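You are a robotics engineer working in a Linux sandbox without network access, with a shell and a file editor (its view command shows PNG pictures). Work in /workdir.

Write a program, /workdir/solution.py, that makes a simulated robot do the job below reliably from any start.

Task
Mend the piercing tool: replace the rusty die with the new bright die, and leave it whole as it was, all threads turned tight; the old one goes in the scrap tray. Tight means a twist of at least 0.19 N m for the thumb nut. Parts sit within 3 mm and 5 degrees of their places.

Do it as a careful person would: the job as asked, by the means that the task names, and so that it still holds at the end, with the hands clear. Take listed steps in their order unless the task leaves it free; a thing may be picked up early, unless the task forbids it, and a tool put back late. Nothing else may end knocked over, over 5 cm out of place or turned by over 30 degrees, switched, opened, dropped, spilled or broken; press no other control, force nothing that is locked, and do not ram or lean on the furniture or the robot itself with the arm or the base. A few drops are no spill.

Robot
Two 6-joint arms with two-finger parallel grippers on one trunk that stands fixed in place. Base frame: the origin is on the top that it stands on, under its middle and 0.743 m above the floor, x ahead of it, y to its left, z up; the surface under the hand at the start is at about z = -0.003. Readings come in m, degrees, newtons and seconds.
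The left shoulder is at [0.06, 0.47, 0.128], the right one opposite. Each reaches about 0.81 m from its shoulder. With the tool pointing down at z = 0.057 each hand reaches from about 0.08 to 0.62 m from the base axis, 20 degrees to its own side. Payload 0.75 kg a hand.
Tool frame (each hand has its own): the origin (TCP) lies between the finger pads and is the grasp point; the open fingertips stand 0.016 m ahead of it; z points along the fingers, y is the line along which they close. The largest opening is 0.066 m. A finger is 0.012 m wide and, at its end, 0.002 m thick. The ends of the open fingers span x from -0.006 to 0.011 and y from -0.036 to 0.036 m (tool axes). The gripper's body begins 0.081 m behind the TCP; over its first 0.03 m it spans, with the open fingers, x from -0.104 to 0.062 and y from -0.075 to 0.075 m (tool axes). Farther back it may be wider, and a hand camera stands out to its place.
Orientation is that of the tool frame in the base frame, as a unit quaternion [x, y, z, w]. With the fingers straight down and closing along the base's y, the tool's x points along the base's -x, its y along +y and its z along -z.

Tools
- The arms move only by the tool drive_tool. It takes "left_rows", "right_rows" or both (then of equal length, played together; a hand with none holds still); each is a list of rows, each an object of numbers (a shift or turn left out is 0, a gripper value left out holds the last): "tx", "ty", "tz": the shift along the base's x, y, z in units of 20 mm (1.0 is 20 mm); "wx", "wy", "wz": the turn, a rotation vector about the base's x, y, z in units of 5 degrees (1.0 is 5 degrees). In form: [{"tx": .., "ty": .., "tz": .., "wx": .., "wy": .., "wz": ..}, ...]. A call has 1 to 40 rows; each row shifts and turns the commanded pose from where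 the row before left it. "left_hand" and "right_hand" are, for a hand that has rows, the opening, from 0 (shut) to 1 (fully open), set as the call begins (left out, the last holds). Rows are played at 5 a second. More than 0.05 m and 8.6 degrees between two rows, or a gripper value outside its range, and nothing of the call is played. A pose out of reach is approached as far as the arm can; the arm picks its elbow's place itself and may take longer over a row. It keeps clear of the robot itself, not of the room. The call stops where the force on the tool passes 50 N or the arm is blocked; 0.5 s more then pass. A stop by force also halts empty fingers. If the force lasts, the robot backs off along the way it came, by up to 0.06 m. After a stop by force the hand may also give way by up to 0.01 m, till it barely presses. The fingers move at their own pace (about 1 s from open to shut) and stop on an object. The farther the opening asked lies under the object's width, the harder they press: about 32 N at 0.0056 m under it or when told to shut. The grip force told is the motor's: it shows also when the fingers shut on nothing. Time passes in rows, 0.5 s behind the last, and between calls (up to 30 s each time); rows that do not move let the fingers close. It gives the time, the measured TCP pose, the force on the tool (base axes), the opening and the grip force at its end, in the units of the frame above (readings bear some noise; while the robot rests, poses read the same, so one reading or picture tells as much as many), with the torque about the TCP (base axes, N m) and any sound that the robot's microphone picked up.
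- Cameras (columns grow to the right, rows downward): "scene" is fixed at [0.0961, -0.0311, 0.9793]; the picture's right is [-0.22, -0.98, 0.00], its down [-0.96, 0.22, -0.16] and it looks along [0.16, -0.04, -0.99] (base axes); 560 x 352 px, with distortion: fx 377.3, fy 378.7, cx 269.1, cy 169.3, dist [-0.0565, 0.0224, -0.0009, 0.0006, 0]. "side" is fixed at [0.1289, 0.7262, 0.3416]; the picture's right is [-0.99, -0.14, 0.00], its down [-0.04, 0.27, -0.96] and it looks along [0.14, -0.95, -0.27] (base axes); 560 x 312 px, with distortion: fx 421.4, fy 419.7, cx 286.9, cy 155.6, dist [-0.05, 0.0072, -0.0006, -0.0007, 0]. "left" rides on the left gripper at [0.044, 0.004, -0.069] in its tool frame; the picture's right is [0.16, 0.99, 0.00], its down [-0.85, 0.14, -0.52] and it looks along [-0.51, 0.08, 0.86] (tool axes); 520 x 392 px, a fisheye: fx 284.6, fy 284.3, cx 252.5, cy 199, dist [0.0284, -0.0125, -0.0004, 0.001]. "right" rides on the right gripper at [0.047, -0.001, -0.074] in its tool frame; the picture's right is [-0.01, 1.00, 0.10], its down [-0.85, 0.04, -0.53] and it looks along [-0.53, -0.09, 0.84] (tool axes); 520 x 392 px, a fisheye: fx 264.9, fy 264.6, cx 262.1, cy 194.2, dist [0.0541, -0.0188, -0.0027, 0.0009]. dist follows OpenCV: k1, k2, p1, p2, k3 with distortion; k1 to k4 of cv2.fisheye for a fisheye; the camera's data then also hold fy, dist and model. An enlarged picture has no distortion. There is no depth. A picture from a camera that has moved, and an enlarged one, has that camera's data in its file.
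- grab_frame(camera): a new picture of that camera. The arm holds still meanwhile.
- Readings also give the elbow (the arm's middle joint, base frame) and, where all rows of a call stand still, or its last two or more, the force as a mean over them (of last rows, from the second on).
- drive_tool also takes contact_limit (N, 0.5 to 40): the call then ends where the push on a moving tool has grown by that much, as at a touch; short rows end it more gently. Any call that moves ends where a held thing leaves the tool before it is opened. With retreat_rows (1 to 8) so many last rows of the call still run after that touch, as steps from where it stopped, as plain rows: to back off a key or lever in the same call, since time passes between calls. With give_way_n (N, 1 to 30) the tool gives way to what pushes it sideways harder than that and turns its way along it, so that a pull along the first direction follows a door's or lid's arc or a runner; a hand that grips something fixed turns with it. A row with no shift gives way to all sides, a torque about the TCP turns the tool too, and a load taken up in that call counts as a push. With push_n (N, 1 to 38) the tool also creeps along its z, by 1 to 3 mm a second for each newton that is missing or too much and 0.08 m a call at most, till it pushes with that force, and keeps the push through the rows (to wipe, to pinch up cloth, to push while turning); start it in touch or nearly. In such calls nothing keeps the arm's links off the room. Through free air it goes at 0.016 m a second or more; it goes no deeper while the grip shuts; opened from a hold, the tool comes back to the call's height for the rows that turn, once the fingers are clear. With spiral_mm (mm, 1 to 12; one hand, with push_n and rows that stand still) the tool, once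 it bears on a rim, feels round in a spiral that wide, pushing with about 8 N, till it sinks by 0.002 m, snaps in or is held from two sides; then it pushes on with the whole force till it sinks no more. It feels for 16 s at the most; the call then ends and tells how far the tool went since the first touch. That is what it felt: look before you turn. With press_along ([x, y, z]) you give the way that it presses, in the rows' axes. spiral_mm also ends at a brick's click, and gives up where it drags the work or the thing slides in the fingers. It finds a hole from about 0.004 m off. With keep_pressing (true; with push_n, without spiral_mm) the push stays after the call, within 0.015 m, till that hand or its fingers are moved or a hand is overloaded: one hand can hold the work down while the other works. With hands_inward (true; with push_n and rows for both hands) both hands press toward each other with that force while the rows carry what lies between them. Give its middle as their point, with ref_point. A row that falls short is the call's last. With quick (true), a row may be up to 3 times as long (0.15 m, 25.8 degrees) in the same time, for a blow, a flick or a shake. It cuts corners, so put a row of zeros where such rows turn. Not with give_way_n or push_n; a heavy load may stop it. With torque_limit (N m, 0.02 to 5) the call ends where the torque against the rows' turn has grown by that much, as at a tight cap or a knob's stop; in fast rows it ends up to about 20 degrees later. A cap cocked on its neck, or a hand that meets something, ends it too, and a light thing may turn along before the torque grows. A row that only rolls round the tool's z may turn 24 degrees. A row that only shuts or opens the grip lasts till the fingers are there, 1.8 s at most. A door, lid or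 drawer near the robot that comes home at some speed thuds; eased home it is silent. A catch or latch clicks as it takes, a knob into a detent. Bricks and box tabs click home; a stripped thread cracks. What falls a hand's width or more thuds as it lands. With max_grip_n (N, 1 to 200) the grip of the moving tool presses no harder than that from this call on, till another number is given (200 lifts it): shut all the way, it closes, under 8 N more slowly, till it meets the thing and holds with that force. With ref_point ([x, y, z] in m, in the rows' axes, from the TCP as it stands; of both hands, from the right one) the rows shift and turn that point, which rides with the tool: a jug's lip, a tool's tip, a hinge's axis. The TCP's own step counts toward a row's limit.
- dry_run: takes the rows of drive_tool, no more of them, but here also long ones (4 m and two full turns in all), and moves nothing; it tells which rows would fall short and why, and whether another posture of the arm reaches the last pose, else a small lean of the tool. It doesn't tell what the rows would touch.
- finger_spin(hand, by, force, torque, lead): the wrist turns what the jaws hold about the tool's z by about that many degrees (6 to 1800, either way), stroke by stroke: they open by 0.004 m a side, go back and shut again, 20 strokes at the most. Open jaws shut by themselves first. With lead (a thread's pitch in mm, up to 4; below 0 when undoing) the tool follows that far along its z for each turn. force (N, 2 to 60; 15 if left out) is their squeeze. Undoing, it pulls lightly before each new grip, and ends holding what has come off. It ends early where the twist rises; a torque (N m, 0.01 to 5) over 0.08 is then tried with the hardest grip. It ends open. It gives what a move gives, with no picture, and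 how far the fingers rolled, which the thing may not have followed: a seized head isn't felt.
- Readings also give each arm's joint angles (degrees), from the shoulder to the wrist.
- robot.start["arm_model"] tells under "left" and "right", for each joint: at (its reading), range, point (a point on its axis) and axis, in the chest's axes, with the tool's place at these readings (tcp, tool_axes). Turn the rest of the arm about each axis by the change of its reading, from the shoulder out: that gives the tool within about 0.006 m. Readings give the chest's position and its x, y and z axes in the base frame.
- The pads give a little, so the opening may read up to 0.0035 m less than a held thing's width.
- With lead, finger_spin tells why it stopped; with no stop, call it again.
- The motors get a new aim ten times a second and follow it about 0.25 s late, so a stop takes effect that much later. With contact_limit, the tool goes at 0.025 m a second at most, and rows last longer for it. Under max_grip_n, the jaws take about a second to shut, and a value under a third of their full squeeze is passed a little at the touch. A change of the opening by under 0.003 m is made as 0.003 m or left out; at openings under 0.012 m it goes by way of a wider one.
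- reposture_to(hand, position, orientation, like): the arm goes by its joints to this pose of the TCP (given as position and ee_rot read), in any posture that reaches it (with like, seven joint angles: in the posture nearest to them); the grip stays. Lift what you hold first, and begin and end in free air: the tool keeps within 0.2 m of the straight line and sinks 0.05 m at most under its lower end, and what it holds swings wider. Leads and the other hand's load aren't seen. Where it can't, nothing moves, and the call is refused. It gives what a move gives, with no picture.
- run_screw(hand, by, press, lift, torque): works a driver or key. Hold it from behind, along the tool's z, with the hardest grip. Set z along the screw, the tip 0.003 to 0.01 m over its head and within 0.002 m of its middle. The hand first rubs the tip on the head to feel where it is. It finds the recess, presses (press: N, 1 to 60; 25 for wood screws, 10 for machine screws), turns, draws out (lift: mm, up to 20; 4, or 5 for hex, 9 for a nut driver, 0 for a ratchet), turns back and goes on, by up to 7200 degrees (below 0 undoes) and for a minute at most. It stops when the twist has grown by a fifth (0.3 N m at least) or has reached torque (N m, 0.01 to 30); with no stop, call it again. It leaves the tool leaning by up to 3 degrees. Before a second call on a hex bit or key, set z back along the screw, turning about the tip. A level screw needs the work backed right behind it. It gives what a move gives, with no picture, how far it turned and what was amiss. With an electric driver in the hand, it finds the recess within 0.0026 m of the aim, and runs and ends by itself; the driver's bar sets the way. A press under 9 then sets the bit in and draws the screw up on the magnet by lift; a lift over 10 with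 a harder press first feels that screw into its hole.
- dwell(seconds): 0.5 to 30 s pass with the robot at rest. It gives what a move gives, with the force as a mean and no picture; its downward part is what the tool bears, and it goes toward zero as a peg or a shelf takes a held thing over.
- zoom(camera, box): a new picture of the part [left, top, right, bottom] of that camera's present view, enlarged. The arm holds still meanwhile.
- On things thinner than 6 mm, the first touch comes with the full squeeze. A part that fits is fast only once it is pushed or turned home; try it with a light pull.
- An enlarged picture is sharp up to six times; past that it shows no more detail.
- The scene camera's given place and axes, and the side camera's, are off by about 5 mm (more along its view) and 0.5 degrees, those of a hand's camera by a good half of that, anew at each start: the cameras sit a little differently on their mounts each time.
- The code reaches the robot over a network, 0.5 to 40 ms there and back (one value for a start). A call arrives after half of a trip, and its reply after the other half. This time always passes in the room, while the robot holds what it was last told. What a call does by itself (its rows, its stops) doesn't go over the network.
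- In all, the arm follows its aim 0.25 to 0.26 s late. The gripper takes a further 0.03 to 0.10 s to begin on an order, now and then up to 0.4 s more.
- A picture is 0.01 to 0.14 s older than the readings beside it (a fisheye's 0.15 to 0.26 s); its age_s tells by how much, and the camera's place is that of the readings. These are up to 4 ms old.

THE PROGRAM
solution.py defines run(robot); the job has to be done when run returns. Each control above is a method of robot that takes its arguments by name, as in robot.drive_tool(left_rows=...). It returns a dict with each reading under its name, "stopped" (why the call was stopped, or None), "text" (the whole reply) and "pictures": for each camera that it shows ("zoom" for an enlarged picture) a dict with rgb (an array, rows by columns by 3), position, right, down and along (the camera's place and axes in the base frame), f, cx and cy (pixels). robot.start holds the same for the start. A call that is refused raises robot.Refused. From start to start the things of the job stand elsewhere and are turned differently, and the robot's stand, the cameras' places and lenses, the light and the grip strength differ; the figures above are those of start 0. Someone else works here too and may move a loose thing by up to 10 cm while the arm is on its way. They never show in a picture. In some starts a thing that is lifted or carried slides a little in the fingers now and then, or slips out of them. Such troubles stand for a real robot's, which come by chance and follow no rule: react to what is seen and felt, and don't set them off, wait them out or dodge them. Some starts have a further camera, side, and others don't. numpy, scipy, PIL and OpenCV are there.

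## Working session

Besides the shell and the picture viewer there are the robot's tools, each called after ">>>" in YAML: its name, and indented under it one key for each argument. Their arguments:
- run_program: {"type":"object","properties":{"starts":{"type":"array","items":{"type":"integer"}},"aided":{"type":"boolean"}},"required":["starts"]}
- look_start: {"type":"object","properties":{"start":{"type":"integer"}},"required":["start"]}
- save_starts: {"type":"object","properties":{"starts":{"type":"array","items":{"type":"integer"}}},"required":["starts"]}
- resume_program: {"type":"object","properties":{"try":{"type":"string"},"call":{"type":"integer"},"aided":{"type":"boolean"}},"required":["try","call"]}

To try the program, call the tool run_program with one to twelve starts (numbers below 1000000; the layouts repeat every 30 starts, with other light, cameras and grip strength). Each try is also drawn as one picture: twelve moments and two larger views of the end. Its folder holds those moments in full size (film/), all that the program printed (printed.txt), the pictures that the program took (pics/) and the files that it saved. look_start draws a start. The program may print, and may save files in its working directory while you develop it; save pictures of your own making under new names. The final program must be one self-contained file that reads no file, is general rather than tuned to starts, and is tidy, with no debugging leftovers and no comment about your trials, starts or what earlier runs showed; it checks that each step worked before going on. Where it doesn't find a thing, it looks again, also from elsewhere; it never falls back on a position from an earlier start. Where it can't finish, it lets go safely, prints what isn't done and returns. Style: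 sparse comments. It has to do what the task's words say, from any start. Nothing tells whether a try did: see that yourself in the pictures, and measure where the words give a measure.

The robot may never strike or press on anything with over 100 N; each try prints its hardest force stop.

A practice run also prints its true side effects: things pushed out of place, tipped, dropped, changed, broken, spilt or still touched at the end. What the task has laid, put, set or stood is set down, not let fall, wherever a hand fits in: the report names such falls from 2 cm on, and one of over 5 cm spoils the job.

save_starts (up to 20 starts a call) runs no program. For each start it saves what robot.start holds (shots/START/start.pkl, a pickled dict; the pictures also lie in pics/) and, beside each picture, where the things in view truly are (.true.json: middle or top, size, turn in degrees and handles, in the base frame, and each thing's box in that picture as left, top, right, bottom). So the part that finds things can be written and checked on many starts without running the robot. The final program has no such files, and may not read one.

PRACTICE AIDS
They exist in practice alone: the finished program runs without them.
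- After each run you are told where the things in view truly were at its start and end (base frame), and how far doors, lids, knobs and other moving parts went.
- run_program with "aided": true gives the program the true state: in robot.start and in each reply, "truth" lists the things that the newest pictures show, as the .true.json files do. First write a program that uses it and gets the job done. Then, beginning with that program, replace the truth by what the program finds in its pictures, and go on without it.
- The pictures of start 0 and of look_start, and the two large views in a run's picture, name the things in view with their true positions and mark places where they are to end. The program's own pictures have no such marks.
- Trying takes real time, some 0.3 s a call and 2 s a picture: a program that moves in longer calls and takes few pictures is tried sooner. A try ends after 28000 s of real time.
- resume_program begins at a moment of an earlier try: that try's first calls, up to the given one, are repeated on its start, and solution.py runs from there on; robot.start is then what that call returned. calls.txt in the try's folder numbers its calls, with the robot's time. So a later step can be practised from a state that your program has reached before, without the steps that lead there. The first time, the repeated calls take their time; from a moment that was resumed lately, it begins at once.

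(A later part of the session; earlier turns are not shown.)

```bash
cd /workdir && sed -n 1,380p dev/e_job.py
```

```text
# ---------------------------------------------------------------- seeing the bench

BENCH = -4 * MM
TRAY_RIM, TRAY_FLOOR = 29 * MM, 4 * MM
WORK_AREA = np.array([(-0.08, -0.6, BENCH), (0.56, 0.36, BENCH)])
REST = {"left": pose(DOWN, (0.25, 0.45, 0.28)), "right": pose(DOWN, (0.27, -0.47, 0.28))}
HAND_FIELD = np.array([(80, 0, 20), (0, 70, 20), (0, -70, 20), (-30, 0, 20)]) * MM
LOOSE = (4 * MM,) * 3 + (4 * DEG,) * 3


def box_round(points, margin):
    return np.vstack([points + margin * step for step in np.r_[np.eye(3)[:2], -np.eye(3)[:2]]])


def on_bench(point):
    return np.all((point[:2] > WORK_AREA[0, :2]) & (point[:2] < WORK_AREA[1, :2]))


class Bench:
    """What the cameras have shown of the tool, its parts and the tray."""

    def __init__(self, robot, arm):
        self.robot, self.arm = robot, arm
        self.lenses = {name: View(robot.start["pictures"][name]) for name in ("scene", arm.side)}
        self.mount = inv(arm.read) @ self.lenses[arm.side].pose
        self.tool = self.tray = self.held = self.in_hand = None
        self.unit, self.base, self.parts = MM, Shape(), []

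    def at(self, x, y, z, yaw=0.0):
        return self.tool @ flat(np.array([x, y, z]) * self.unit, yaw * DEG)

    def zoom(self, camera, points):
        lens = self.lenses[camera]
        pixels = lens.project(points)
        size = np.array([lens.width, lens.height])
        low = np.clip(pixels.min(0), 0, size - 30)
        high = np.clip(pixels.max(0), low + 30, size)
        return View(self.robot.zoom(camera=camera, box=[int(v) for v in (*low, *high)])["pictures"]["zoom"])

    def scene_view(self, points=None):
        corners = np.array(list(product(*WORK_AREA.T)))
        return self.zoom("scene", corners if points is None else points)

    def hand_view(self, points=None):
        arm = self.arm
        if not arm.still:
            arm.wait()
        self.lenses[arm.side].pose = arm.pose @ self.mount
        view = self.zoom(arm.side, carry(arm.pose, HAND_FIELD) if points is None else points)
        view.pose = arm.pose @ self.mount
        view.cover = finger_bulk(arm.opening).at(arm.pose)
        return view

    def others(self, but):
        return [part for part in self.parts if part not in (but, self.held) and not part.lost]

    def solids(self, but=None):
        return sum((part.shape.bulk().at(part.pose) for part in self.others(but)), self.base.bulk().at(self.tool))

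    def tray_walls(self):
        walls = Shape()
        if self.tray is None:
            return walls
        x, y = self.tray.sides / 2
        for side in (-1, 1):
            walls.prism(rectangle(*sorted((side * x, side * (x - 6 * MM))), -y, y), -TRAY_RIM, 2 * MM)
            walls.prism(rectangle(-x, x, *sorted((side * y, side * (y - 6 * MM)))), -TRAY_RIM, 2 * MM)
        return walls.at(self.tray.pose)

    def ground(self, point, but):
        """The height of what stands on the bench at this point."""
        solids = self.solids(but)
        heights = BENCH + np.arange(70) * MM
        return next((z for z in heights[::-1] if solids.room(np.array([[*point[:2], z]])) < 0), BENCH)

    def lookouts(self, nearby=False):
        """Brings the arm into position for one look after the other; yields the camera to use."""
        arm = self.arm

        def visit(reach, bearing):
            station = flat(arm.shoulder * (1, 1, 0), bearing) @ pose(DOWN, (reach, 0, 0.16))
            if arm.spans(station) and arm.passes([station]):
                arm.move(station, opening=None if self.held else FULL_OPENING)
                yield self.hand_view

        if arm.pose[2, 3] < 0.12:
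            arm.move(shift(z=0.125 - arm.pose[2, 3]) @ arm.pose)
        if nearby:
            here = arm.pose[:3, 3]
            yield from visit(np.clip(norm((here - arm.shoulder)[:2]), 0.2, 0.5), arm.bearing(here))
        arm.move(REST[arm.side] if self.held is None else shift(z=-0.16) @ REST[arm.side])
        yield self.scene_view
        for reach, bearing in ((0.3, 5), (0.3, 45), (0.45, 40), (0.48, 68), (0.3, 85), (0.2, 50)):
            yield from visit(reach, bearing * DEG)

    def find_tool(self, camera):
        model = base_shape() + plate_shape().at(shift(z=PLATE_SEAT)) + die_shape().bulk().at(shift(z=POCKET_FLOOR))
        for x in STUDS:
            model += nut_shape().bulk().at(shift(x, 0, NUT_SEAT + 1))
        nuts = [patch.centre for patch in camera().patches("brass", BENCH + 63 * MM)
                if on_bench(patch.centre) and 14 * MM < patch.sides.min() and patch.sides.max() < 45 * MM]
        pairs = [(a, b) for a, b in combinations(nuts, 2) if 72 * MM < norm(a - b) < 96 * MM]
        for a, b in sorted(pairs, key=lambda pair: pair[0][0] + pair[1][0])[:3]:
            size = norm(a - b) / np.ptp(STUDS)
            guess = flat(((a + b) / 2) * (1, 1, 0) + UP * BENCH, np.arctan2(*(a - b)[1::-1]))
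            view = camera(box_round(np.array([a, b]), 0.085))
            guesses = [guess @ spin(turn * DEG) for turn in (0, 180, -2, 2, 178, 182)]
            fit = match(view, model.at(np.eye(4), size), guesses, (4 * MM, 4 * MM, 0, 0, 0, 2 * DEG, 0.03), 0.012)
            if fit and fit.share > 0.68:
                self.tool, self.unit = fit.pose, size * fit.size
                self.base = base_shape().at(np.eye(4), self.unit)
                return True
        return False

    def find_tray(self, camera):
        trays = [patch for patch in camera().patches("red", BENCH + TRAY_RIM)
                 if on_bench(patch.centre) and 0.06 < patch.sides.min() and patch.sides.max() < 0.24]
        if trays:
            self.tray = min(trays, key=lambda patch: norm(patch.centre - self.tool[:3, 3]))
        return bool(trays)

    def find(self, part, camera):
        """Looks for a part by its colour and shape, passing over leads that have twice come to nothing."""
        part.lost, view = True, camera()
        patches = [patch for patch in view.patches(part.colour, BENCH + part.size[2])
                   if on_bench(patch.centre) and patch.sides.min() > 0.3 * part.size[1]]
        patches.sort(key=lambda patch: norm(np.log(np.sort(patch.sides) / part.size[1::-1])) - patch.fill)
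        for patch in patches[:5]:
            pixel, place = view.project(patch.centre), patch.centre
            for _ in range(3):
                ground = self.ground(place, part)
                place = view.on_level(pixel, ground + 0.7 * part.size[2])
            if sum(norm((place - lead)[:2]) < 15 * MM for lead in part.leads) > 1:
                continue
            close = camera(box_round(place[None], 0.6 * part.size[0] + 0.015))
            close.cover += self.solids(part).at(shift(z=-3 * MM))
            if self.recognises(part, close, self.examine(part, close, close.project(place), ground)):
                part.leads.append(place)
                return True
        return False

    def examine(self, part, view, pixel, ground):
        """The best fit at this pixel of the part, lying in any way that it can."""
        def guesses(fallen):
            for T in part.attitudes(fallen):
                height = -carry(T, part.shape.points - part.middle)[:, 2].min()
                yield pose(T, view.on_level(pixel, ground + height)) @ shift(*-part.middle)

        freedom = np.array(LOOSE) * (1, 1, 1, 2, 2, 2)
        fit = best_fit((match(view, part.shape, guesses(fallen), freedom, 0.02) for fallen in (0, 1)), 0.97)
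        fit = fit and match(view, part.shape, part.lookalikes(fit.pose), freedom, 0.01)
        props = self.solids(part) + self.tray_walls()
        if fit and (part.balances(fit.pose) or props.room(carry(fit.pose, part.shape.points)) < 8 * MM):
            return fit
        return None

    def recognises(self, part, view, fit):
        """Takes a fit as the part's pose unless it is poor or shows the part's twin."""
        if not fit or fit.share < (0.7 if fit.pose[2, 2] > 0.8 else 0.62):
            return False
        middle = carry(fit.pose, part.middle)
        tinted = view.saturation((fit.edges.points + middle) / 2) > 0.3
        taken = any(norm(middle - twin.place) < part.size[2] for twin in self.others(part) if twin.period == part.period)
        if taken or part.colour == ("bright" if tinted else "rust"):
            return False
        part.seen_at(fit.pose)
        return True

    def search(self, name, find, nearby=False):
        if not any(find(camera) for camera in self.lookouts(nearby)):
            raise Trouble(f"the {name} is nowhere to be seen")

    def look_for(self, part, nearby=True):
        try:
            self.search(part.name, lambda camera: self.find(part, camera), nearby)
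        except Trouble:
            part.leads.clear()
            raise

    def calibrate(self):
        """Finds from the fingertips how the camera sits on the hand."""
        edges = finger_edges(self.arm.opening)
        view = self.hand_view(box_round(carry(self.arm.pose, edges.points), 5 * MM))
        view.cover = Shape()
        guesses = [self.arm.pose @ shift(z=z * MM) for z in (0, -2, 2, -4, 4, -6, 6, -9, 9)]
        fit = match(view, edges, guesses, (4 * MM,) * 3, 0.01)
        if not fit or fit.share < 0.75:
            raise Trouble("the hand's camera does not show the fingertips")
        self.mount = inv(fit.pose) @ view.pose

    def locate(self):
        """Finds from the tool's base where the hand truly is."""
        view = self.hand_view()
        hand = self.arm.pose
        if self.held:
            view.cover += self.held.shape.bulk().at(hand @ self.in_hand)
        model = self.base + self.solids().at(inv(self.tool))
        far = (moved(self.tool, (0, 0, z * MM, x * DEG, y * DEG, yaw * DEG)) for z in (0, -12, 12)
               for yaw in (0, -3, 3, -6, 6, -9, 9) for x, y in product((0, -4, 4), repeat=2))
        searches = ([self.tool], np.array(LOOSE) * 0.3, 0.008), (far, LOOSE, 0.04)
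        fit = best_fit((match(view, model, *search) for search in searches), 0.75)
        if not fit or fit.share < 0.55:
            raise Trouble("the hand's camera does not show the tool")
        self.arm.error = gap(self.tool @ inv(fit.pose) @ hand, self.arm.read)

    def sight(self, part, span=0.01):
        """Measures the pose of a part near where it is thought to be."""
        guess = part.pose = self.arm.pose @ self.in_hand if part is self.held else part.pose
        view = self.hand_view(box_round(carry(guess, part.shape.points), span * 0.7))
        view.cover += self.solids(part).at(shift(z=-1 * MM))
        near = part.all_ways(guess) if part.round else [guess @ spin(turn * DEG) for turn in (0, -4, 4)]
        fits = (match(view, part.shape, guesses, LOOSE, span) for guesses in (near, self.wider(part, guess)))
        if not self.recognises(part, view, best_fit(fits, 0.86)):
            return False
        if part is self.held:
            self.in_hand = inv(self.arm.pose) @ part.pose
        return True

    def wider(self, part, guess):
        closing = guess[:3, :3].T @ self.arm.pose[:3, 1]
        tilts = (0, -6, 6, -13, 13, -22, 22) if part is self.held or not part.upright else (0,)
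        for z, tilt in product((0, -4, 4, -8), tilts):
            T = shift(z=z * MM) @ part.turned(guess, pose(rot(closing * tilt * DEG)))
            yield from [T] if part is self.held and not part.round else part.all_ways(T)


# ---------------------------------------------------------------- the job

LEANS = np.array([-46, -32, 0, 20, 35]) * DEG
STROKE = 160 * DEG
COARSE_TURN, FINE_TURN = 7 * DEG, 2 * DEG
TIGHT, TIGHT_ENOUGH = 0.38, 0.24


def righting(in_hand):
    """How near to upright a lean of the hand can bring its load, and that lean."""
    def off(tilt):
        return np.arccos(np.clip((lean(tilt) @ pose(DOWN) @ in_hand)[2, 2], -1, 1)) + 0.1 * abs(tilt)

    return min((off(tilt), tilt) for tilt in np.linspace(LEANS[0], LEANS[-1], 42))


class Job:
    def __init__(self, robot):
        self.robot = robot
        self.arm = Arm(robot, "right")
        self.bench = Bench(robot, self.arm)
        self.setbacks, self.chance = 0, np.random.default_rng(0)

    def list_parts(self):
        at, size = self.bench.at, self.bench.unit

        def part(name, shape, colour, period, grip_height, x, z, free):
            return Part(name, shape.at(np.eye(4), size), colour, period * DEG, grip_height * size, at(x, 0, z),
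                        (free - z) * size)

        self.nuts = [part(f"{side} thumb nut", nut_shape(), "brass", 11.25, 4.5, x, NUT_SEAT, STUD_TOP)
                     for side, x in zip(("left", "right"), STUDS)]
        self.plate = part("stripper plate", plate_shape(), "blue", 180, 2, 0, PLATE_SEAT, STUD_TOP)
        self.rusty = part("rusty die", die_shape(), "rust", 360, 8, 0, POCKET_FLOOR, DECK)
        self.bright = part("bright die", die_shape(), "bright", 360, 9, 0, POCKET_FLOOR, DECK)
        self.bench.parts = [*self.nuts, self.plate, self.rusty, self.bright]
        for nut, side in zip(self.nuts, np.sign(STUDS)):
            nut.spots = [at(side * x, y, DECK) for x, y in ((33, 48), (-33, 48), (0, 52))]
        self.plate.spots = [at(x, -22, DECK, yaw) for x in (-68, 68) for yaw in (-90, 90)]
        for die in (self.rusty, self.bright):
            die.spots = [at(x, -28, DECK, yaw) for x in (61, -61) for yaw in (0, 180)]

    def survey(self):
        arm, bench = self.arm, self.bench
        Arm(self.robot, "left").move(REST["left"])
        bench.search("piercing tool", bench.find_tool)
        self.list_parts()
        bench.look_for(self.bright, nearby=False)
        bench.search("scrap tray", bench.find_tray)
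        for yaw in (90, 130, 50):
            arm.move(bench.at(0, 10, 150, yaw) @ pose(DOWN), opening=FULL_OPENING)
            with suppress(Trouble):
                bench.calibrate()
                return bench.locate()
        raise Trouble("the hand's camera does not show the tool")

    # ------------------------------------------------------------ moving about

    def outline(self, opening=None):
        """Points on the fingers and on what they hold, in the hand's frame."""
        points = finger_points(opening or self.arm.opening).reshape(-1, 3)
        held = self.bench.held
        return np.vstack([points, carry(self.bench.in_hand, held.shape.points)]) if held else points

    def route(self, target):
        """Up, and across to over the target, clear of everything on the tool."""
        here = self.arm.pose
        margin = 8 * MM + 0.05 * norm((target - here)[:2, 3])
        top = self.bench.at(0, 0, PILLAR_TOP + 3)[2, 3] + margin
        return [shift(z=max(0, top - carry(T, self.outline())[:, 2].min())) @ T for T in (here, target)]

    def travel(self, target, **options):
        up, over = self.route(target)
        if up[2, 3] > self.arm.pose[2, 3] + 2 * MM:
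            self.arm.move(up, pace=0.012)
        self.arm.move(over, **options)

    def choose(self, options, part):
        """Of (cost, hand pose, opening, ...) options, the best that the arm reaches with room for the hand."""
        obstacles = self.bench.solids(part).at(shift(z=-1.5 * MM)) + self.bench.tray_walls()
        ahead = max(self.bench.at(0, 70, 0)[0, 3], part.pose[0, 3] + 0.02)

        def price(option):
            cost, hand, opening = option[:3]
            fingers, body = carry(hand, finger_points(opening).reshape(-1, 3)), carry(hand, BODY)
            # The leaflet may stand right behind the farthest thing, leaning away.
            leaflet = (ahead + 0.6 * body[:, 2] - body[:, 0]).min()
            cost += max(0, 4 - obstacles.room(fingers) / MM) * 2 + max(0, -leaflet / MM) * 0.2
            cost += 50 * (obstacles.room(carry(hand, self.outline(opening))) < 0)
            cost += max(0, self.arm.inverse(hand)[2] / DEG - 145) * 0.3
            return cost + self.setbacks * self.chance.random()

        for option in sorted(options, key=price):
            hand = option[1]
            route, body = self.route(hand) + [shift(z=-6 * MM) @ hand], carry(hand, BODY)
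            roomy = obstacles.room(body) > 12 * MM and body[:, 2].min() > BENCH + 6 * MM
            if roomy and self.arm.spans(hand) and self.arm.spans(route[1]) and self.arm.passes(route):
                return option[1:]
        raise Trouble(f"the hand cannot get at the {part.name}")

    # ------------------------------------------------------------ picking and placing

    def suits(self, part, in_hand):
        """Whether a part that is held like this can be put in its seat."""
        if part.round:
            return norm(in_hand[:2, 3]) < 2.5 * MM and tilt_of(in_hand) < 4 * DEG and in_hand[2, 3] < 26 * MM
        hand = part.seat @ inv(in_hand)
        tips = carry(hand, finger_points(part.size[1]).reshape(-1, 3))[:, 2].min()
        return (abs(in_hand[1, 1]) > 0.9 and abs(in_hand[0, 3]) < 15 * MM and tilt_of(in_hand) < 16 * DEG
                and tips > self.bench.at(0, 0, DECK)[2, 3] and self.arm.spans(hand))

    def grips(self, part):
        top, lowest = part.pose[:3, 2], carry(part.pose, part.shape.points)[:, 2].min()
        to_turn = not part.upright and part is not self.rusty
        tilts = LEANS if to_turn else np.array([0, -12, 12, -24, 24]) * DEG
        plays = (6, 3) if part.upright else (12, 6, 3)
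        for (axis, way, width), tilt, play in product(part.widths(yaw_of(self.bench.tool)), tilts, plays):
            opening = width + 2 * play * MM
            up = top if part.upright else unit(UP - axis * axis[2])
            frame = pose(np.c_[np.cross(axis, up), axis, up], carry(part.pose, UP * (part.grip_height + PAD)))
            hand = frame @ lean(tilt) @ pose(DOWN, (4 * MM * abs(tilt), 0, TIP - PAD))
            hand[2, 3] += max(0, lowest + 1.5 * MM - carry(hand, finger_points(opening))[..., 2].min())
            in_hand = inv(hand) @ part.pose
            cost = 30 * righting(in_hand)[0] if to_turn else 4 * (not self.suits(part, in_hand)) + 7 * abs(tilt)
            if opening <= FULL_OPENING and carry(inv(hand), frame[:3, 3])[2] < TIP + 1 * MM:
                yield cost + 5 * tilt_of(hand) + 10 * abs(axis[2]) + 6 / play + 0.75 * way[1], hand, opening, width

    def over_tool(self):
        return norm(carry(inv(self.bench.tool), self.arm.pose[:3, 3])[:2]) < 0.085

    def take(self, part):
        arm, bench = self.arm, self.bench
        if part.lost or (self.setbacks and part.leads):
            bench.look_for(part)
        for _ in range(3):
            expected = part.pose
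            hand, opening, width = self.choose(self.grips(part), part)
            self.travel(hand, opening=opening)
            if self.over_tool():
                bench.locate()
            self.sight(part, 0.02)
            planned, hand = hand, part.drift(expected) @ hand
            if norm(gap(hand, planned) * (1, 1, 1, 0.03, 0.03, 0.03)) < 7 * MM:
                break
        else:
            raise Trouble(f"the {part.name} does not keep its place")
        expected = part.pose
        clear = carry(inv(hand) @ part.pose, part.shape.points)[:, 2].min() - TIP - 8 * MM
        arm.settle(hand @ shift(z=clear), 1.5 * MM, 2 * MM, 1.5 * DEG)
        self.sight(part, 0.006)
        hand = part.drift(expected) @ hand
        with suppress(Trouble):
```

```bash
cd /workdir && sed -n 381,720p dev/e_job.py
```

```text
            arm.settle(hand, 0.7 * MM)
        if norm(gap(hand, arm.pose)[:3]) > 5 * MM:
            raise Trouble(f"the fingers do not get round the {part.name}")
        arm.shut()
        if abs(arm.opening - width) > 3 * MM:
            raise Trouble(f"the fingers missed the {part.name}")
        bench.held, bench.in_hand, part.leads = part, inv(arm.pose) @ part.pose, []
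        height = part.lead_in + 6 * MM if part.sits(part.lead_in) else 10 * MM
        if arm.lift(height) < height - 7 * MM:
            raise Trouble(f"the {part.name} does not come up")

    def sight(self, part, span):
        if not self.bench.sight(part, span):
            part.lost = True
            raise Trouble(f"the {part.name} is not where it was")

    def check_hold(self, part):
        if self.arm.opening < 8 * MM:
            raise Trouble(f"the {part.name} is not in the fingers")
        if not self.bench.sight(part, 0.007):
            if self.setbacks % 3 == 2:
                self.turn_up(part)
            raise Trouble(f"the {part.name} cannot be made out in the fingers")

    def let_go(self):
        arm, bench = self.arm, self.bench
        arm.wait(opening=arm.opening + 10 * MM)
        if bench.held:
            bench.held.pose, bench.held = arm.pose @ bench.in_hand, None
        arm.move(arm.pose @ shift(z=-25 * MM), pace=8 * MM)

    def crowding(self, points, wanted):
        """By how many millimetres the points are too near the tray or the waiting bright die."""
        loose, die = self.bench.tray_walls(), self.bright
        if die is not self.bench.held and not die.lost and not die.sits():
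            loose += die.shape.at(die.pose)
        return max(0, wanted - loose.room(points)) / MM

    def put_aside(self, part):
        arm, bench = self.arm, self.bench
        self.check_hold(part)
        options = []
        for rank, spot in enumerate(part.spots):
            if part.round:
                spot = spot @ spin(yaw_of(bench.at(0, 0, 0, 180) @ pose(DOWN) @ bench.in_hand) - yaw_of(spot))
            crowding = self.crowding(carry(spot, part.shape.points), 30 * MM)
            options.append((rank / 2 + crowding, spot @ inv(bench.in_hand), arm.opening + 10 * MM, spot))
        hand, _, spot = self.choose(options, part)
        self.travel(hand)
        bench.locate()
        self.check_hold(part)
        hand = spot @ inv(bench.in_hand)
        arm.settle(shift(z=20 * MM) @ hand, 1.2 * MM, 3 * MM, 1.5 * DEG)
        arm.settle(shift(z=4 * MM) @ hand, 1.2 * MM, 1.5 * MM, 1.5 * DEG)
        if arm.lower(hand, push=5) > 5 * MM:
            part.spots.append(part.spots.pop(0))
            raise Trouble(f"something lies under the {part.name}")
        self.let_go()
        self.sight(part, 0.008)

    def ensure_suits(self, part):
        self.check_hold(part)
        if not self.suits(part, self.bench.in_hand):
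            self.put_aside(part)
            raise Trouble(f"the {part.name} needs another grip")

    def insert(self, part):
        arm, bench = self.arm, self.bench
        self.ensure_suits(part)
        self.travel(part.seat @ inv(bench.in_hand))
        arm.settle(shift(z=part.lead_in + 14 * MM) @ part.seat @ inv(bench.in_hand), 1.5 * MM, 2 * MM, 1.5 * DEG)
        bench.locate()
        for aside in [(0, 0), (0, 0), *circle((0, 0), 0.8 * MM, 5)]:
            arm.settle(shift(z=part.lead_in + 5 * MM) @ part.seat @ inv(bench.in_hand), 1 * MM, 1.5 * MM)
            self.ensure_suits(part)
            bench.locate()
            hand = part.seat @ shift(*aside) @ inv(bench.in_hand)
            arm.settle(shift(z=part.lead_in + 2.5 * MM) @ hand, 0.4 * MM, turn=0.5 * DEG)
            if arm.work_in(hand):
                break
            arm.lift(hand[2, 3] + part.lead_in + 6 * MM - arm.pose[2, 3])
            self.check_hold(part)
        else:
            raise Trouble(f"the {part.name} does not go in")
        self.let_go()
        bench.locate()
        self.sight(part, 0.006)
        if not part.sits():
            raise Trouble(f"the {part.name} does not sit right")

    def bearing_on(self, spot, yaw, tilt):
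        """The pose in which a hand that is turned and leant like this sets its load on the spot."""
        hand = spin(yaw) @ lean(tilt) @ pose(DOWN)
        load = carry(hand @ self.bench.in_hand, self.bench.held.middle)
        return pose(hand, spot - (*load[:2], carry(hand, self.outline())[:, 2].min()))

    def set_down(self, hand):
        self.travel(hand)
        self.arm.settle(shift(z=14 * MM) @ hand, 4 * MM, 4 * MM, 3 * DEG)
        self.arm.lower(hand, beyond=15 * MM, push=5)
        self.let_go()
        self.arm.move(shift(z=0.04) @ self.arm.pose)

    def turn_up(self, part):
        """Swings the hand over, so that a part that lay on a wrong face is set down nearer to upright."""
        arm, bench = self.arm, self.bench
        tilt = righting(bench.in_hand)[1]
        spots = [bench.at(x, y, 0)[:3, 3] for x, y in ((90, -115), (170, -70), (0, -120), (190, 40), (-170, 30))]
        spots.sort(key=lambda spot: spot[0] < arm.shoulder[0])
        options = [(rank + self.crowding(spot[None], 70 * MM) + abs(np.cos(2 * swing)),
                    self.bearing_on(spot, arm.bearing(spot) + swing, tilt), arm.opening + 10 * MM)
                   for (rank, spot), swing in product(enumerate(spots), np.arange(-7, 8) * 22.5 * DEG)]
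        self.set_down(self.choose(options, part)[0])
        part.lost = True

    def over_tray(self):
        """The hand's pose that puts the held die on the tray's floor, the more leaning the farther the reach."""
        spot = self.bench.tray.innermost() + UP * (TRAY_FLOOR - TRAY_RIM)
        options = [((tilt + abs(swing)) / 10, self.bearing_on(spot, self.arm.bearing(spot) + swing * DEG, -tilt * DEG),
                    self.arm.opening + 10 * MM) for tilt, swing in product(range(0, 56, 5), (0, -25, 25))]
        return self.choose(options, self.rusty)[0]

    def scrap(self, die):
        bench = self.bench
        self.check_hold(die)
        for _ in range(4):
            expected = bench.tray.centre
            self.travel(self.over_tray())
            if not bench.find_tray(bench.hand_view) or bench.tray.inset(bench.tray.innermost()) < 0.038:
                bench.search("scrap tray", bench.find_tray, nearby=self.setbacks % 2)
            elif norm(bench.tray.centre - expected) < 0.05:
                break
        else:
            raise Trouble("the hand does not get over the scrap tray")
        self.set_down(self.over_tray())
        if not self.scrapped(bench.hand_view):
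            die.lost = True
            raise Trouble("the rusty die is not in the scrap tray")

    def scrapped(self, camera):
        view = camera()
        return any(patch.sides.min() > 15 * MM and tray.inset(patch.centre) > 5 * MM
                   for tray in view.patches("red", BENCH + TRAY_RIM)
                   for patch in view.patches("rust", BENCH + TRAY_FLOOR + self.rusty.size[2]))

    # ------------------------------------------------------------ the thumb nuts

    def on_stud(self, nut, wrist, height):
        """The hand's pose round a nut that stands so high over its seat, with the wrist at this angle."""
        place = carry(nut.seat, UP * (height + nut.grip_height + TIP))
        hand = flat(place, self.arm.bearing(place)) @ pose(DOWN)
        return hand @ spin(wrist - self.arm.inverse(moved(hand, -self.arm.error))[5])

    def height_of(self, nut):
        if not self.bench.sight(nut, 0.005):
            raise Trouble(f"the {nut.name} is not on its stud")
        return nut.pose[2, 3] - nut.seat[2, 3]

    def grip_on_stud(self, nut, wrist):
        arm = self.arm
        opening = nut.size[0] + 16 * MM
        if norm(carry(inv(nut.pose), arm.pose[:3, 3]) - UP * (nut.grip_height + TIP)) < 8 * MM:
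            arm.wait(opening=opening)
            arm.roll_to(wrist)
        else:
            self.travel(self.on_stud(nut, wrist, 30 * MM), opening=opening)
            self.bench.locate()
            arm.settle(self.on_stud(nut, wrist, self.height_of(nut) + 16 * MM), 1.5 * MM, 2 * MM, 1.5 * DEG)
            self.bench.locate()
        height = self.height_of(nut)
        arm.settle(self.on_stud(nut, wrist, height), 0.7 * MM)
        arm.shut()
        if abs(arm.opening - nut.size[0]) > 3.5 * MM:
            raise Trouble(f"the fingers missed the {nut.name}")
        return height

    def comes_away(self):
        """Pulls lightly; if the nut holds, the pull is taken off again."""
        arm = self.arm
        here, aim = arm.pose, arm.aim
        arm.move(shift(z=7 * MM) @ here, free=False, pace=4 * MM)
        if arm.pose[2, 3] - here[2, 3] > 2.5 * MM:
            return True
        arm.send(arm.path(arm.aim, aim, 0.02))
        return False

    def unscrew(self, nut):
        arm, bench = self.arm, self.bench
        for _ in range(16):
            self.grip_on_stud(nut, STROKE)
            in_hand = inv(arm.pose) @ nut.pose
            arm.roll_to(-STROKE)
            if self.comes_away():
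                bench.held, bench.in_hand = nut, in_hand
                arm.lift(5 * MM)
                return
            nut.pose = shift(z=PITCH * MM * STROKE / np.pi) @ nut.pose
        raise Trouble(f"the {nut.name} does not come off")

    def start_thread(self, nut):
        arm, bench = self.arm, self.bench
        self.ensure_suits(nut)
        self.travel(self.on_stud(nut, -STROKE, nut.lead_in + 15 * MM))
        for aside in [(0, 0), (0, 0), *circle((0, 0), 1 * MM, 4)]:
            bench.locate()
            arm.settle(self.on_stud(nut, -STROKE, nut.lead_in + 10 * MM), 1 * MM, 1.5 * MM)
            self.ensure_suits(nut)
            bench.locate()
            hand = self.on_stud(nut, -STROKE, 0)
            hand[:3, 3] += carry(nut.seat, (*aside, nut.lead_in)) - (hand @ bench.in_hand)[:3, 3]
            arm.settle(shift(z=3 * MM) @ hand, 0.4 * MM)
            arm.lower(hand, beyond=0)
            arm.roll_to(STROKE)
            self.idle_torques = [arm.value("torque")[2]]
            if not self.comes_away():
                nut.pose, bench.held = arm.pose @ bench.in_hand, None
                return
            arm.lift(5 * MM)
            arm.roll_to(-STROKE)
        raise Trouble(f"the {nut.name} does not take the thread")

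    def twist(self):
        return self.arm.value("torque")[2] - np.clip(np.median(self.idle_torques), 0, 0.3)

    def tighten(self, nut):
        """Runs the nut down, its last turn step by step, until the twist is reached."""
        arm = self.arm
        for _ in range(14):
            height = self.grip_on_stud(nut, -STROKE)
            free = (height - 1.5 * MM) / (PITCH * MM) * 360 * DEG
            if free > 20 * DEG:
                arm.roll_to(min(free - STROKE, STROKE))
                self.idle_torques.append(arm.value("torque")[2])
            nut.pose = shift(z=-np.clip(height, 0, PITCH * MM * STROKE / np.pi)) @ nut.pose
            twists, step = [], FINE_TURN
            while arm.angles[5] < STROKE - 2 * DEG and len(twists) < 16 and max(twists, default=0) < TIGHT:
                arm.roll(step)
                twists = twists + [self.twist()] if self.twist() > 0.1 else []
                step = FINE_TURN if twists else COARSE_TURN
            if len(twists) == 16 or max(twists, default=0) >= TIGHT:
                arm.wait()
                if min(twists[-1], self.twist()) > TIGHT_ENOUGH:
                    return self.let_go()
        raise Trouble(f"the {nut.name} does not get tight")

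    # ------------------------------------------------------------ the sequence

    def recover(self):
        """Brings hand and knowledge into a state from which a step can be tried again."""
        arm, bench = self.arm, self.bench
        arm.wait()
        if bench.held and arm.opening < 8 * MM:
            bench.held.pose, bench.held.lost, bench.held = arm.pose @ bench.in_hand, True, None
        if not bench.held:
            arm.wait(opening=max(arm.opening + 8 * MM, 40 * MM))
        arm.move(self.route(arm.pose)[0], pace=8 * MM)

    def attempt(self, step, *arguments, tries=4):
        for self.setbacks in range(tries):
            try:
                return step(*arguments)
            except Trouble:
                if self.setbacks == tries - 1:
                    raise
                with suppress(Trouble):
                    self.recover()

    def bring(self, part, deliver):
        def step():
            for _ in range(5):
                if self.bench.held is not part:
                    self.take(part)
                if part.upright or part is self.rusty:
                    return deliver(part)
                self.turn_up(part)
            raise Trouble(f"the {part.name} does not come upright")

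        self.attempt(step, tries=10)

    def take_off_nuts(self):
        for nut in self.nuts:
            self.attempt(self.unscrew, nut)
            self.bring(nut, self.put_aside)

    def discard_rusty_die(self):
        try:
            self.bring(self.rusty, self.scrap)
        except Trouble:
            self.recover()
            if self.bench.held or not any(map(self.scrapped, self.bench.lookouts())):
                raise

    def put_on_nuts(self):
        for nut in self.nuts:
            self.bring(nut, self.start_thread)
            self.attempt(self.tighten, nut)

    def inspect(self):
        self.travel(self.bench.at(0, 15, 110, 90) @ pose(DOWN), opening=FULL_OPENING)
        self.bench.locate()
        for part in self.nuts:
            if not (self.bench.sight(part, 0.005) and part.sits(2 * MM)):
                raise Trouble(f"the {part.name} does not sit right")

    def withdraw(self):
        arm = self.arm
        if self.bench.held:
            with suppress(Trouble):
                self.put_aside(self.bench.held)
        if self.bench.held:
            with suppress(Trouble):
                arm.lower(pose(arm.pose, (*arm.pose[:2, 3], BENCH + TIP)))
        with suppress(Trouble):
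            self.let_go()
        with suppress(Trouble):
            self.travel(REST["right"])

    def run(self):
        steps = [("finding the tool, the bright die and the tray", lambda: self.attempt(self.survey, tries=1)),
                 ("taking off the thumb nuts", self.take_off_nuts),
                 ("lifting off the stripper plate", lambda: self.bring(self.plate, self.put_aside)),
                 ("putting the rusty die in the scrap tray", self.discard_rusty_die),
                 ("fitting the bright die", lambda: self.bring(self.bright, self.insert)),
                 ("putting back the stripper plate", lambda: self.bring(self.plate, self.insert)),
                 ("tightening the thumb nuts", self.put_on_nuts),
                 ("the last check", lambda: self.attempt(self.inspect, tries=2))]
        try:
            while steps:
                steps[0][1]()
                steps.pop(0)
            print("Done: the bright die is fitted, both nuts are tight and the rusty die is in the scrap tray.")
        except (Trouble, self.robot.Refused) as trouble:
            print(f"Stopped: {trouble}. Not done: {'; '.join(name for name, _ in steps)}.")
        finally:
            self.withdraw()


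def run(robot):
    Job(robot).run()
```

```bash
cd /workdir && cat dev/z_log.py dev/z_drop.py dev/w.py ed.py rep.py rep2.py mv.py mont.py; ls runs | tail -30
```

```text
import pickle, builtins, time as _time, traceback, os
np.set_printoptions(precision=2,suppress=True,linewidth=250)
_log=open('log.txt','a',buffering=1); _mv=open('moves.txt','a',buffering=1)
U=np.array([MM]*3+[DEG]*3); G=dict(n=0,depth=0,job=None,truth=None)
def log(*a): builtins.print('%4d %5.0f'%(G['n'],G['job'].arm.reply['time'] if G['job'] else 0),' '*G['depth'],*a,file=_log)
class Spy:
    def __init__(s,r): s._r=r; s.start=r.start; s.Refused=r.Refused
    def __getstate__(s): return {}
    def __getattr__(s,k):
        if k.startswith('_'): raise AttributeError(k)
        def f(**kw):
            r=getattr(s._r,k)(**kw); G['n']+=1; G['truth']=r.get('truth')
            if k=='drive_tool':
                extra=[l for l in r['text'].split('\n') if l and not l.startswith(('left_','right_','time','chest','right joints','left joints'))]
                if extra or r['stopped']: log('!! TEXT',r['stopped'],extra)
                F=r['right_wrist_force']
                if norm(np.array(F))>28: log('!! FORCE',F)
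            if k=='dry_run' and 'short' in r['text']: log('dry',r['text'][:150])
            return r
        return f
def loc(T):
    b=G['job'].bench
    if T is None or b.tool is None: return None
    L=inv(b.tool)@T; return '%s yaw %.1f tilt %.1f'%(np.round(L[:3,3]/b.unit,1),yaw_of(L)/DEG,np.arccos(np.clip(L[2,2],-1,1))/DEG)
def dump():
    j=G['job']; b=j.bench
    if not b.parts or b.tray is None: return
    os.makedirs('st',exist_ok=True)
    pickle.dump(dict(arm={k:getattr(j.arm,k) for k in ('error','aim','sag','still','home_angles','pivots','axes','home','shoulder')},bench={k:getattr(b,k) for k in ('mount','tool','unit','in_hand')},tray=b.tray.__dict__,held=b.parts.index(b.held) if b.held else None,poses=[p.pose for p in b.parts]),open('st/%d.pkl'%G['n'],'wb'))
def restore(robot,name,n):
    d=pickle.load(open('/workdir/runs/%s/st/%d.pkl'%(name,n),'rb')); spy=Spy(robot)
    spy.start=dict(robot.start,pictures=pickle.load(open('/workdir/runs/%s/pictures.pkl'%name,'rb'))); pickle.dump(spy.start['pictures'],open('pictures.pkl','wb'))
    G['job']=j=Job(spy); G['n']=n; b=j.bench; j.arm.__dict__.update(d['arm']); b.__dict__.update(d['bench']); b.base=base_shape().at(np.eye(4),b.unit); j.list_parts()
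    b.tray=Patch.__new__(Patch); b.tray.__dict__=d['tray']; b.held=None if d['held'] is None else b.parts[d['held']]
    for p,T in zip(b.parts,d['poses']): p.pose=T
    return j
def wrapm(cls,name,after=None,enter=False):
    f=getattr(cls,name)
    def g(self,*a,**k):
        tag=name+' '+' '.join(p.name for p in a if isinstance(p,Part)); n=G['n']
        if enter: log('>',tag); G['depth']+=1; dump()
        try: r=f(self,*a,**k)
        except Trouble as t:
            if not hasattr(t,'seen'): t.seen=1; log('!! TROUBLE in',tag,':',t,'| hand',loc(G['job'].arm.pose),'w',G['job'].arm.opening)
            raise
        finally: G['depth']-=enter
        if after: log(tag,*after(self,r,G['n']-n,*a))
        return r
    setattr(cls,name,g)
_match=match
def match(view,shape,guesses,freedom,span):
    guesses=list(guesses); t=_time.time(); F=_match(view,shape,guesses,freedom,span); G['share']='%.2f/%d h%.2f g%d %.1fs'%(F.share if F else 0,len(F.weights) if F else 0,F.holes if F else 0,len(guesses),_time.time()-t)
    if not F or F.share<.8 or len(guesses)>300:
        log('  weak',G['share']); im=cv2.resize((255*(view.rgb/255.)**.8).astype(np.uint8),None,fx=1,fy=1)
        if F:
            for p,w in zip(F.edges.pixels,F.weights): cv2.circle(im,tuple(np.round(p*16).astype(int).tolist()),14,(0,255,0) if w>.4 else (255,0,0),-1,cv2.LINE_AA,4)
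        cv2.imwrite('w%04d.jpg'%G['n'],im[...,::-1]); v=View.__new__(View); v.__dict__={**view.__dict__,'maps':{},'tone':None}
        pickle.dump(dict(view=v.__dict__|{'cover':v.cover.__dict__},shape=shape.__dict__,guesses=guesses,freedom=freedom,span=span),open('w%04d.pkl'%G['n'],'wb'))
    return F
_best=best_fit
def best_fit(*a):
    F=_best(*a)
    if F: G['share']='%.2f/%d h%.2f '%(F.share,len(F.weights),F.holes)+G['share'].split(' ',2)[2]
    return F
_sat=View.saturation
def sat(s,p):
    r=_sat(s,p); G['share']+=' sat %.2f'%r; return r
View.saturation=sat
_zoom=Bench.zoom
def zoom(self,*a):
    v=_zoom(self,*a); os.makedirs('z',exist_ok=True); cv2.imwrite('z/%04d.jpg'%G['n'],v.rgb[...,::-1]); return v
Bench.zoom=zoom
_move=Arm.move
def move(self,target,free=True,**k):
    b=self.inverse(self.read); s=self.sag.copy(); _move(self,target,free,**k)
    builtins.print(G['n'],int(free),*np.round(np.r_[b,self.inverse(moved(target,-self.error)),self.inverse(self.aim),self.inverse(self.read),s]/DEG,3),*np.round(gap(self.pose,target)/U,2),*self.value('wrist_force'),file=_mv)
Arm.move=move
_roll=Arm.roll
def roll(self,a):
    _roll(self,a)
    if abs(a)<11*DEG: G.setdefault('tw',[]).append(float(self.value('torque')[2]))
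    else:
        if G.get('tw'): log('twists',G.pop('tw'))
        if self.opening<.032: log('roll %.0f'%(a/DEG),loc(self.pose),'T',self.value('torque')[2],'F',self.value('wrist_force'),'w',self.opening,self.value('gripper_force'))
Arm.roll=roll
for n in ('take','put_aside','insert','scrap','unscrew','start_thread','tighten','recover','inspect','withdraw','survey','turn_up'): wrapm(Job,n,enter=True)
wrapm(Job,'let_go',lambda s,r,n:(G.pop('tw',''),))
wrapm(Job,'choose',lambda s,r,n,*a:(loc(r[0]),'open %.0f'%(r[1]/MM)))
wrapm(Job,'comes_away',lambda s,r,n:(r,loc(s.arm.pose)))
wrapm(Job,'scrapped',lambda s,r,n,*a:(r,))
wrapm(Arm,'settle',lambda s,r,n,T,*a:(n,gap(s.pose,T)/U))
wrapm(Arm,'lower',lambda s,r,n,T,*a:(n,gap(s.pose,T)/U,s.value('wrist_force')))
wrapm(Arm,'work_in',lambda s,r,n,T,*a:(r,n,gap(s.pose,T)/U,s.value('wrist_force')))
wrapm(Arm,'lift',lambda s,r,n,h:('%.1f of %.1f'%(r/MM,h/MM),s.value('wrist_force')))
wrapm(Arm,'shut',lambda s,r,n,*a:(n,s.opening,s.value('gripper_force')))
wrapm(Bench,'locate',lambda s,r,n:(G['share'],s.arm.error/U))
wrapm(Bench,'calibrate',lambda s,r,n:(G['share'],s.mount[:3,3]/MM))
wrapm(Bench,'sight',lambda s,r,n,p,*a:(r,G['share'],loc(p.pose),*(('in hand',s.in_hand[:3,3]/MM,s.in_hand[:2,2]/DEG) if p is s.held else ())))
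wrapm(Bench,'find',lambda s,r,n,p,*a:(r,G.get('share'),loc(p.pose)))
wrapm(Bench,'find_tool',lambda s,r,n,*a:(r,G.get('share'),s.tool[:3,3]/MM if r else '',yaw_of(s.tool)/DEG if r else '','unit %.4f'%(s.unit/MM)))
wrapm(Bench,'find_tray',lambda s,r,n,*a:(r,*((s.tray.centre/MM,s.tray.sides/MM) if r else ())))
def run(robot):
    pickle.dump({k:dict(v) for k,v in robot.start['pictures'].items()},open('pictures.pkl','wb')); G['job']=j=Job(Spy(robot)); t=_time.time(); j.run(); log('END real',_time.time()-t,'cpu',_time.process_time())


_travel=Job.travel; _rng=None; _dropped=set()
def travel(self,target,**k):
    global _rng
    p=self.bench.held
    if _rng is None: _rng=np.random.default_rng(int(self.bench.unit*1e9))
    if p and p.name not in _dropped:
        _dropped.add(p.name); up,over=self.route(target); a=self.arm
        a.move(up,pace=.012); f=_rng.uniform(0,.6); mid=pose(up,up[:3,3]*(1-f)+f*over[:3,3])@lean(_rng.uniform(-12,12)*DEG)
        if a.spans(mid): a.move(shift(z=.005)@mid)
        log('!! TROUBLE made: let fall',p.name,loc(a.pose)); a.wait(opening=a.opening+.008); a.shut(); raise Trouble('test')
    _travel(self,target,**k)
Job.travel=travel
Job.put_on_nuts=lambda s:None; Job.inspect=lambda s:None
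import json,glob,re,pickle,sys,time
for f in ('a_geom','b_vision','c_parts','d_arm','e_job','ba'): exec(open(f'dev/{f}.py').read())
np.set_printoptions(precision=2,suppress=True,linewidth=200)
def S(d): s=Shape(); s.__dict__=dict(d); return s
def W(run,n):
    d=pickle.load(open(f'runs/{run}/w{n:04d}.pkl','rb')); v=View.__new__(View); v.__dict__=dict(d['view']); v.cover=S(v.cover)
    v.tone=cv2.GaussianBlur(np.sqrt(v.rgb.astype(np.float32)+4),(0,0),0.7)
    st=pickle.load(open(sorted(glob.glob(f'runs/{run}/st/*.pkl'))[0],'rb'))
    return v,S(d['shape']),d['guesses'],d['freedom'],d['span'],st['bench']
def draw(v,F,k=1):
    im=cv2.resize((255*(v.rgb/255.)**.8).astype(np.uint8),None,fx=k,fy=k,interpolation=cv2.INTER_CUBIC)
    if F:
        for p,w in zip(F.edges.pixels,F.weights): cv2.circle(im,tuple(np.round(((p+.5)*k-.5)*16).astype(int).tolist()),16,(0,255,0) if w>.4 else (255,0,0),-1,cv2.LINE_AA,4)
    return im
def crop(v,F,side=400):
    lo,hi=F.edges.pixels.min(0),F.edges.pixels.max(0); r=(hi-lo).max()*.62; k=side/2/r; im=draw(v,F,k); c=(lo+hi)/2*k
    return cv2.getRectSubPix(im,(side,side),tuple(map(float,c)))
def sheet(ims,cols,out='m1.png'):
    ims=ims+[ims[0]*0]*(-len(ims)%cols); cv2.imwrite(out,np.vstack([np.hstack(ims[i:i+cols]) for i in range(0,len(ims),cols)])[...,::-1])
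def desc(F,b):
    L=inv(b['tool'])@F.pose; k=F.edges.kinds==HOLE
    return '%.2f dark %.2f/%d %s tilt %.0f'%(F.share,(F.weights[k]>.4).mean() if k.any() else -1,k.sum(),np.round(L[:3,3]/b['unit'],1),np.arccos(L[2,2])/DEG)
def sub(p,old,new):
    s=open('dev/'+p).read(); assert s.count(old)==1,(s.count(old),old); open('dev/'+p,'w').write(s.replace(old,new))
def between(p,a,b,new):
    s=open('dev/'+p).read(); assert s.count(a)==1,(s.count(a),a); i=s.index(a); j=s.index(b,i+1); open('dev/'+p,'w').write(s[:i]+new+s[j:])
import sys,glob,re
for f in sorted(glob.glob(f'runs/{sys.argv[1]}*/log.txt')):
    L=open(f).read().split('\n'); print('==',f[5:-8],'work_in',[' '.join(l.split()[3:5]).replace('True ','').replace('False ','F') for l in L if 'work_in' in l],'weak',[l.split()[0]+':'+l.split()[3][:4] for l in L if 'weak' in l][:12],'F',[max(abs(float(x)) for x in re.findall(r'-?\d+\.\d',l.split('FORCE')[1])) for l in L if 'FORCE' in l][:8])
    print('   tw',[[float(x) for x in re.findall(r'-?\d+\.\d+',l.split('let_go')[1])][-4:] for l in L if 'let_go  [' in l],'maxsettle',max([int(l.split()[3]) for l in L if ' settle  ' in l and '!!' not in l] or [0]))
    T=[l for l in L if 'TROUBLE' in l or ('TEXT' in l and 'TEXT None' in l)]
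    for l in T[:int(sys.argv[2]) if len(sys.argv)>2 else 4]: print('  ',' '.join(l.split())[:210])
    import numpy as np
    last=None
    for l in L:
        if 'shut ' in l: last=None
        if 'in hand' in l and 'True' in l:
            v=np.array([float(x) for x in re.findall(r'-?\d+\.\d*',l.split('in hand')[1])])
            if last is not None and abs(v-last).max()>1.2: print('   SLIDE',l.split()[0],' '.join(l.split()[3:6]),(v-last).round(1))
            last=v
import sys,glob,re
for f in sorted(glob.glob(f'runs/{sys.argv[1]}*/log.txt')):
    out=[]; last=None
    for l in open(f):
        n=l.split()[0]
        if int(n)<20: continue
        t=None
        if m:=re.search(r'let fall (\w+)',l): t='\n  DROP '+m[1]
        elif 'left the tool' in l and 'TROUBLE' in l: t='\n  SLIP'
        elif m:=re.search(r'TROUBLE in (\w+).* : (.*?) \| hand',l):
            if m[2]!='test': t='!'+m[1]+':'+re.sub(r'the |(left|right) thumb nut|stripper plate|(bright|rusty) die|\(stopped.*hand\): ','',m[2]).strip()[:46]
        elif m:=re.search(r'find .* True ([\d.]+).*\[(.*)\] yaw.*tilt (\d+)',l): t='F(%s)t%s'%(','.join('%.0f'%float(x) for x in m[2].split()),m[3])
        elif '> turn_up' in l: t='T'
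        if t and t!=last: out.append(t+'@'+n if t[0]=='!' else t)
        if t: last=t
    print('==',f[5:-8],'\n'.join(x[:int(sys.argv[2])] for x in ' '.join(out).split('\n')))
import sys,numpy as np
np.set_printoptions(precision=2,suppress=True,linewidth=200,sign=' ')
M=np.loadtxt(f'runs/{sys.argv[1]}/moves.txt'); a,b=int(sys.argv[2]),int(sys.argv[3])
for m in M[(M[:,0]>=a)&(M[:,0]<=b)]:
    bf,w,ai,af,sg=m[2:32].reshape(5,6)
    print(int(m[0]),int(m[1]),'miss',m[32:38].round(1),'F',m[38:41],*(('trav',af-bf,'lag',ai-af,'sag',sg) if len(sys.argv)>4 else ()))
import sys
from PIL import Image, ImageDraw
def mont(files,out,cols=3,scale=1.0):
    ims=[Image.open(f).convert('RGB') for f in files]
    w=int(max(i.width for i in ims)*scale);h=int(max(i.height for i in ims)*scale)
    W=Image.new('RGB',(w*min(cols,len(ims)),h*((len(ims)+cols-1)//cols)))
    for k,i in enumerate(ims):
        i=i.resize((int(i.width*scale),int(i.height*scale)),Image.LANCZOS)
        ImageDraw.Draw(i).text((3,3),'/'.join(files[k].split('/')[-3:]),fill=(255,255,0))
        W.paste(i,(w*(k%cols),h*(k//cols)))
    W.save(out)
if __name__=='__main__':
    mont(sys.argv[4:],sys.argv[1],int(sys.argv[2]),float(sys.argv[3]))
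021_start109
021_start110
021_start90
022_start101
022_start107
022_start108
022_start109
022_start110
022_start90
023_start120
023_start123
023_start124
023_start129
023_start130
023_start133
023_start135
023_start137
023_start138
023_start139
023_start140
023_start141
024_start101
024_start102
024_start104
024_start107
024_start108
024_start109
024_start110
024_start90
025_start101
```

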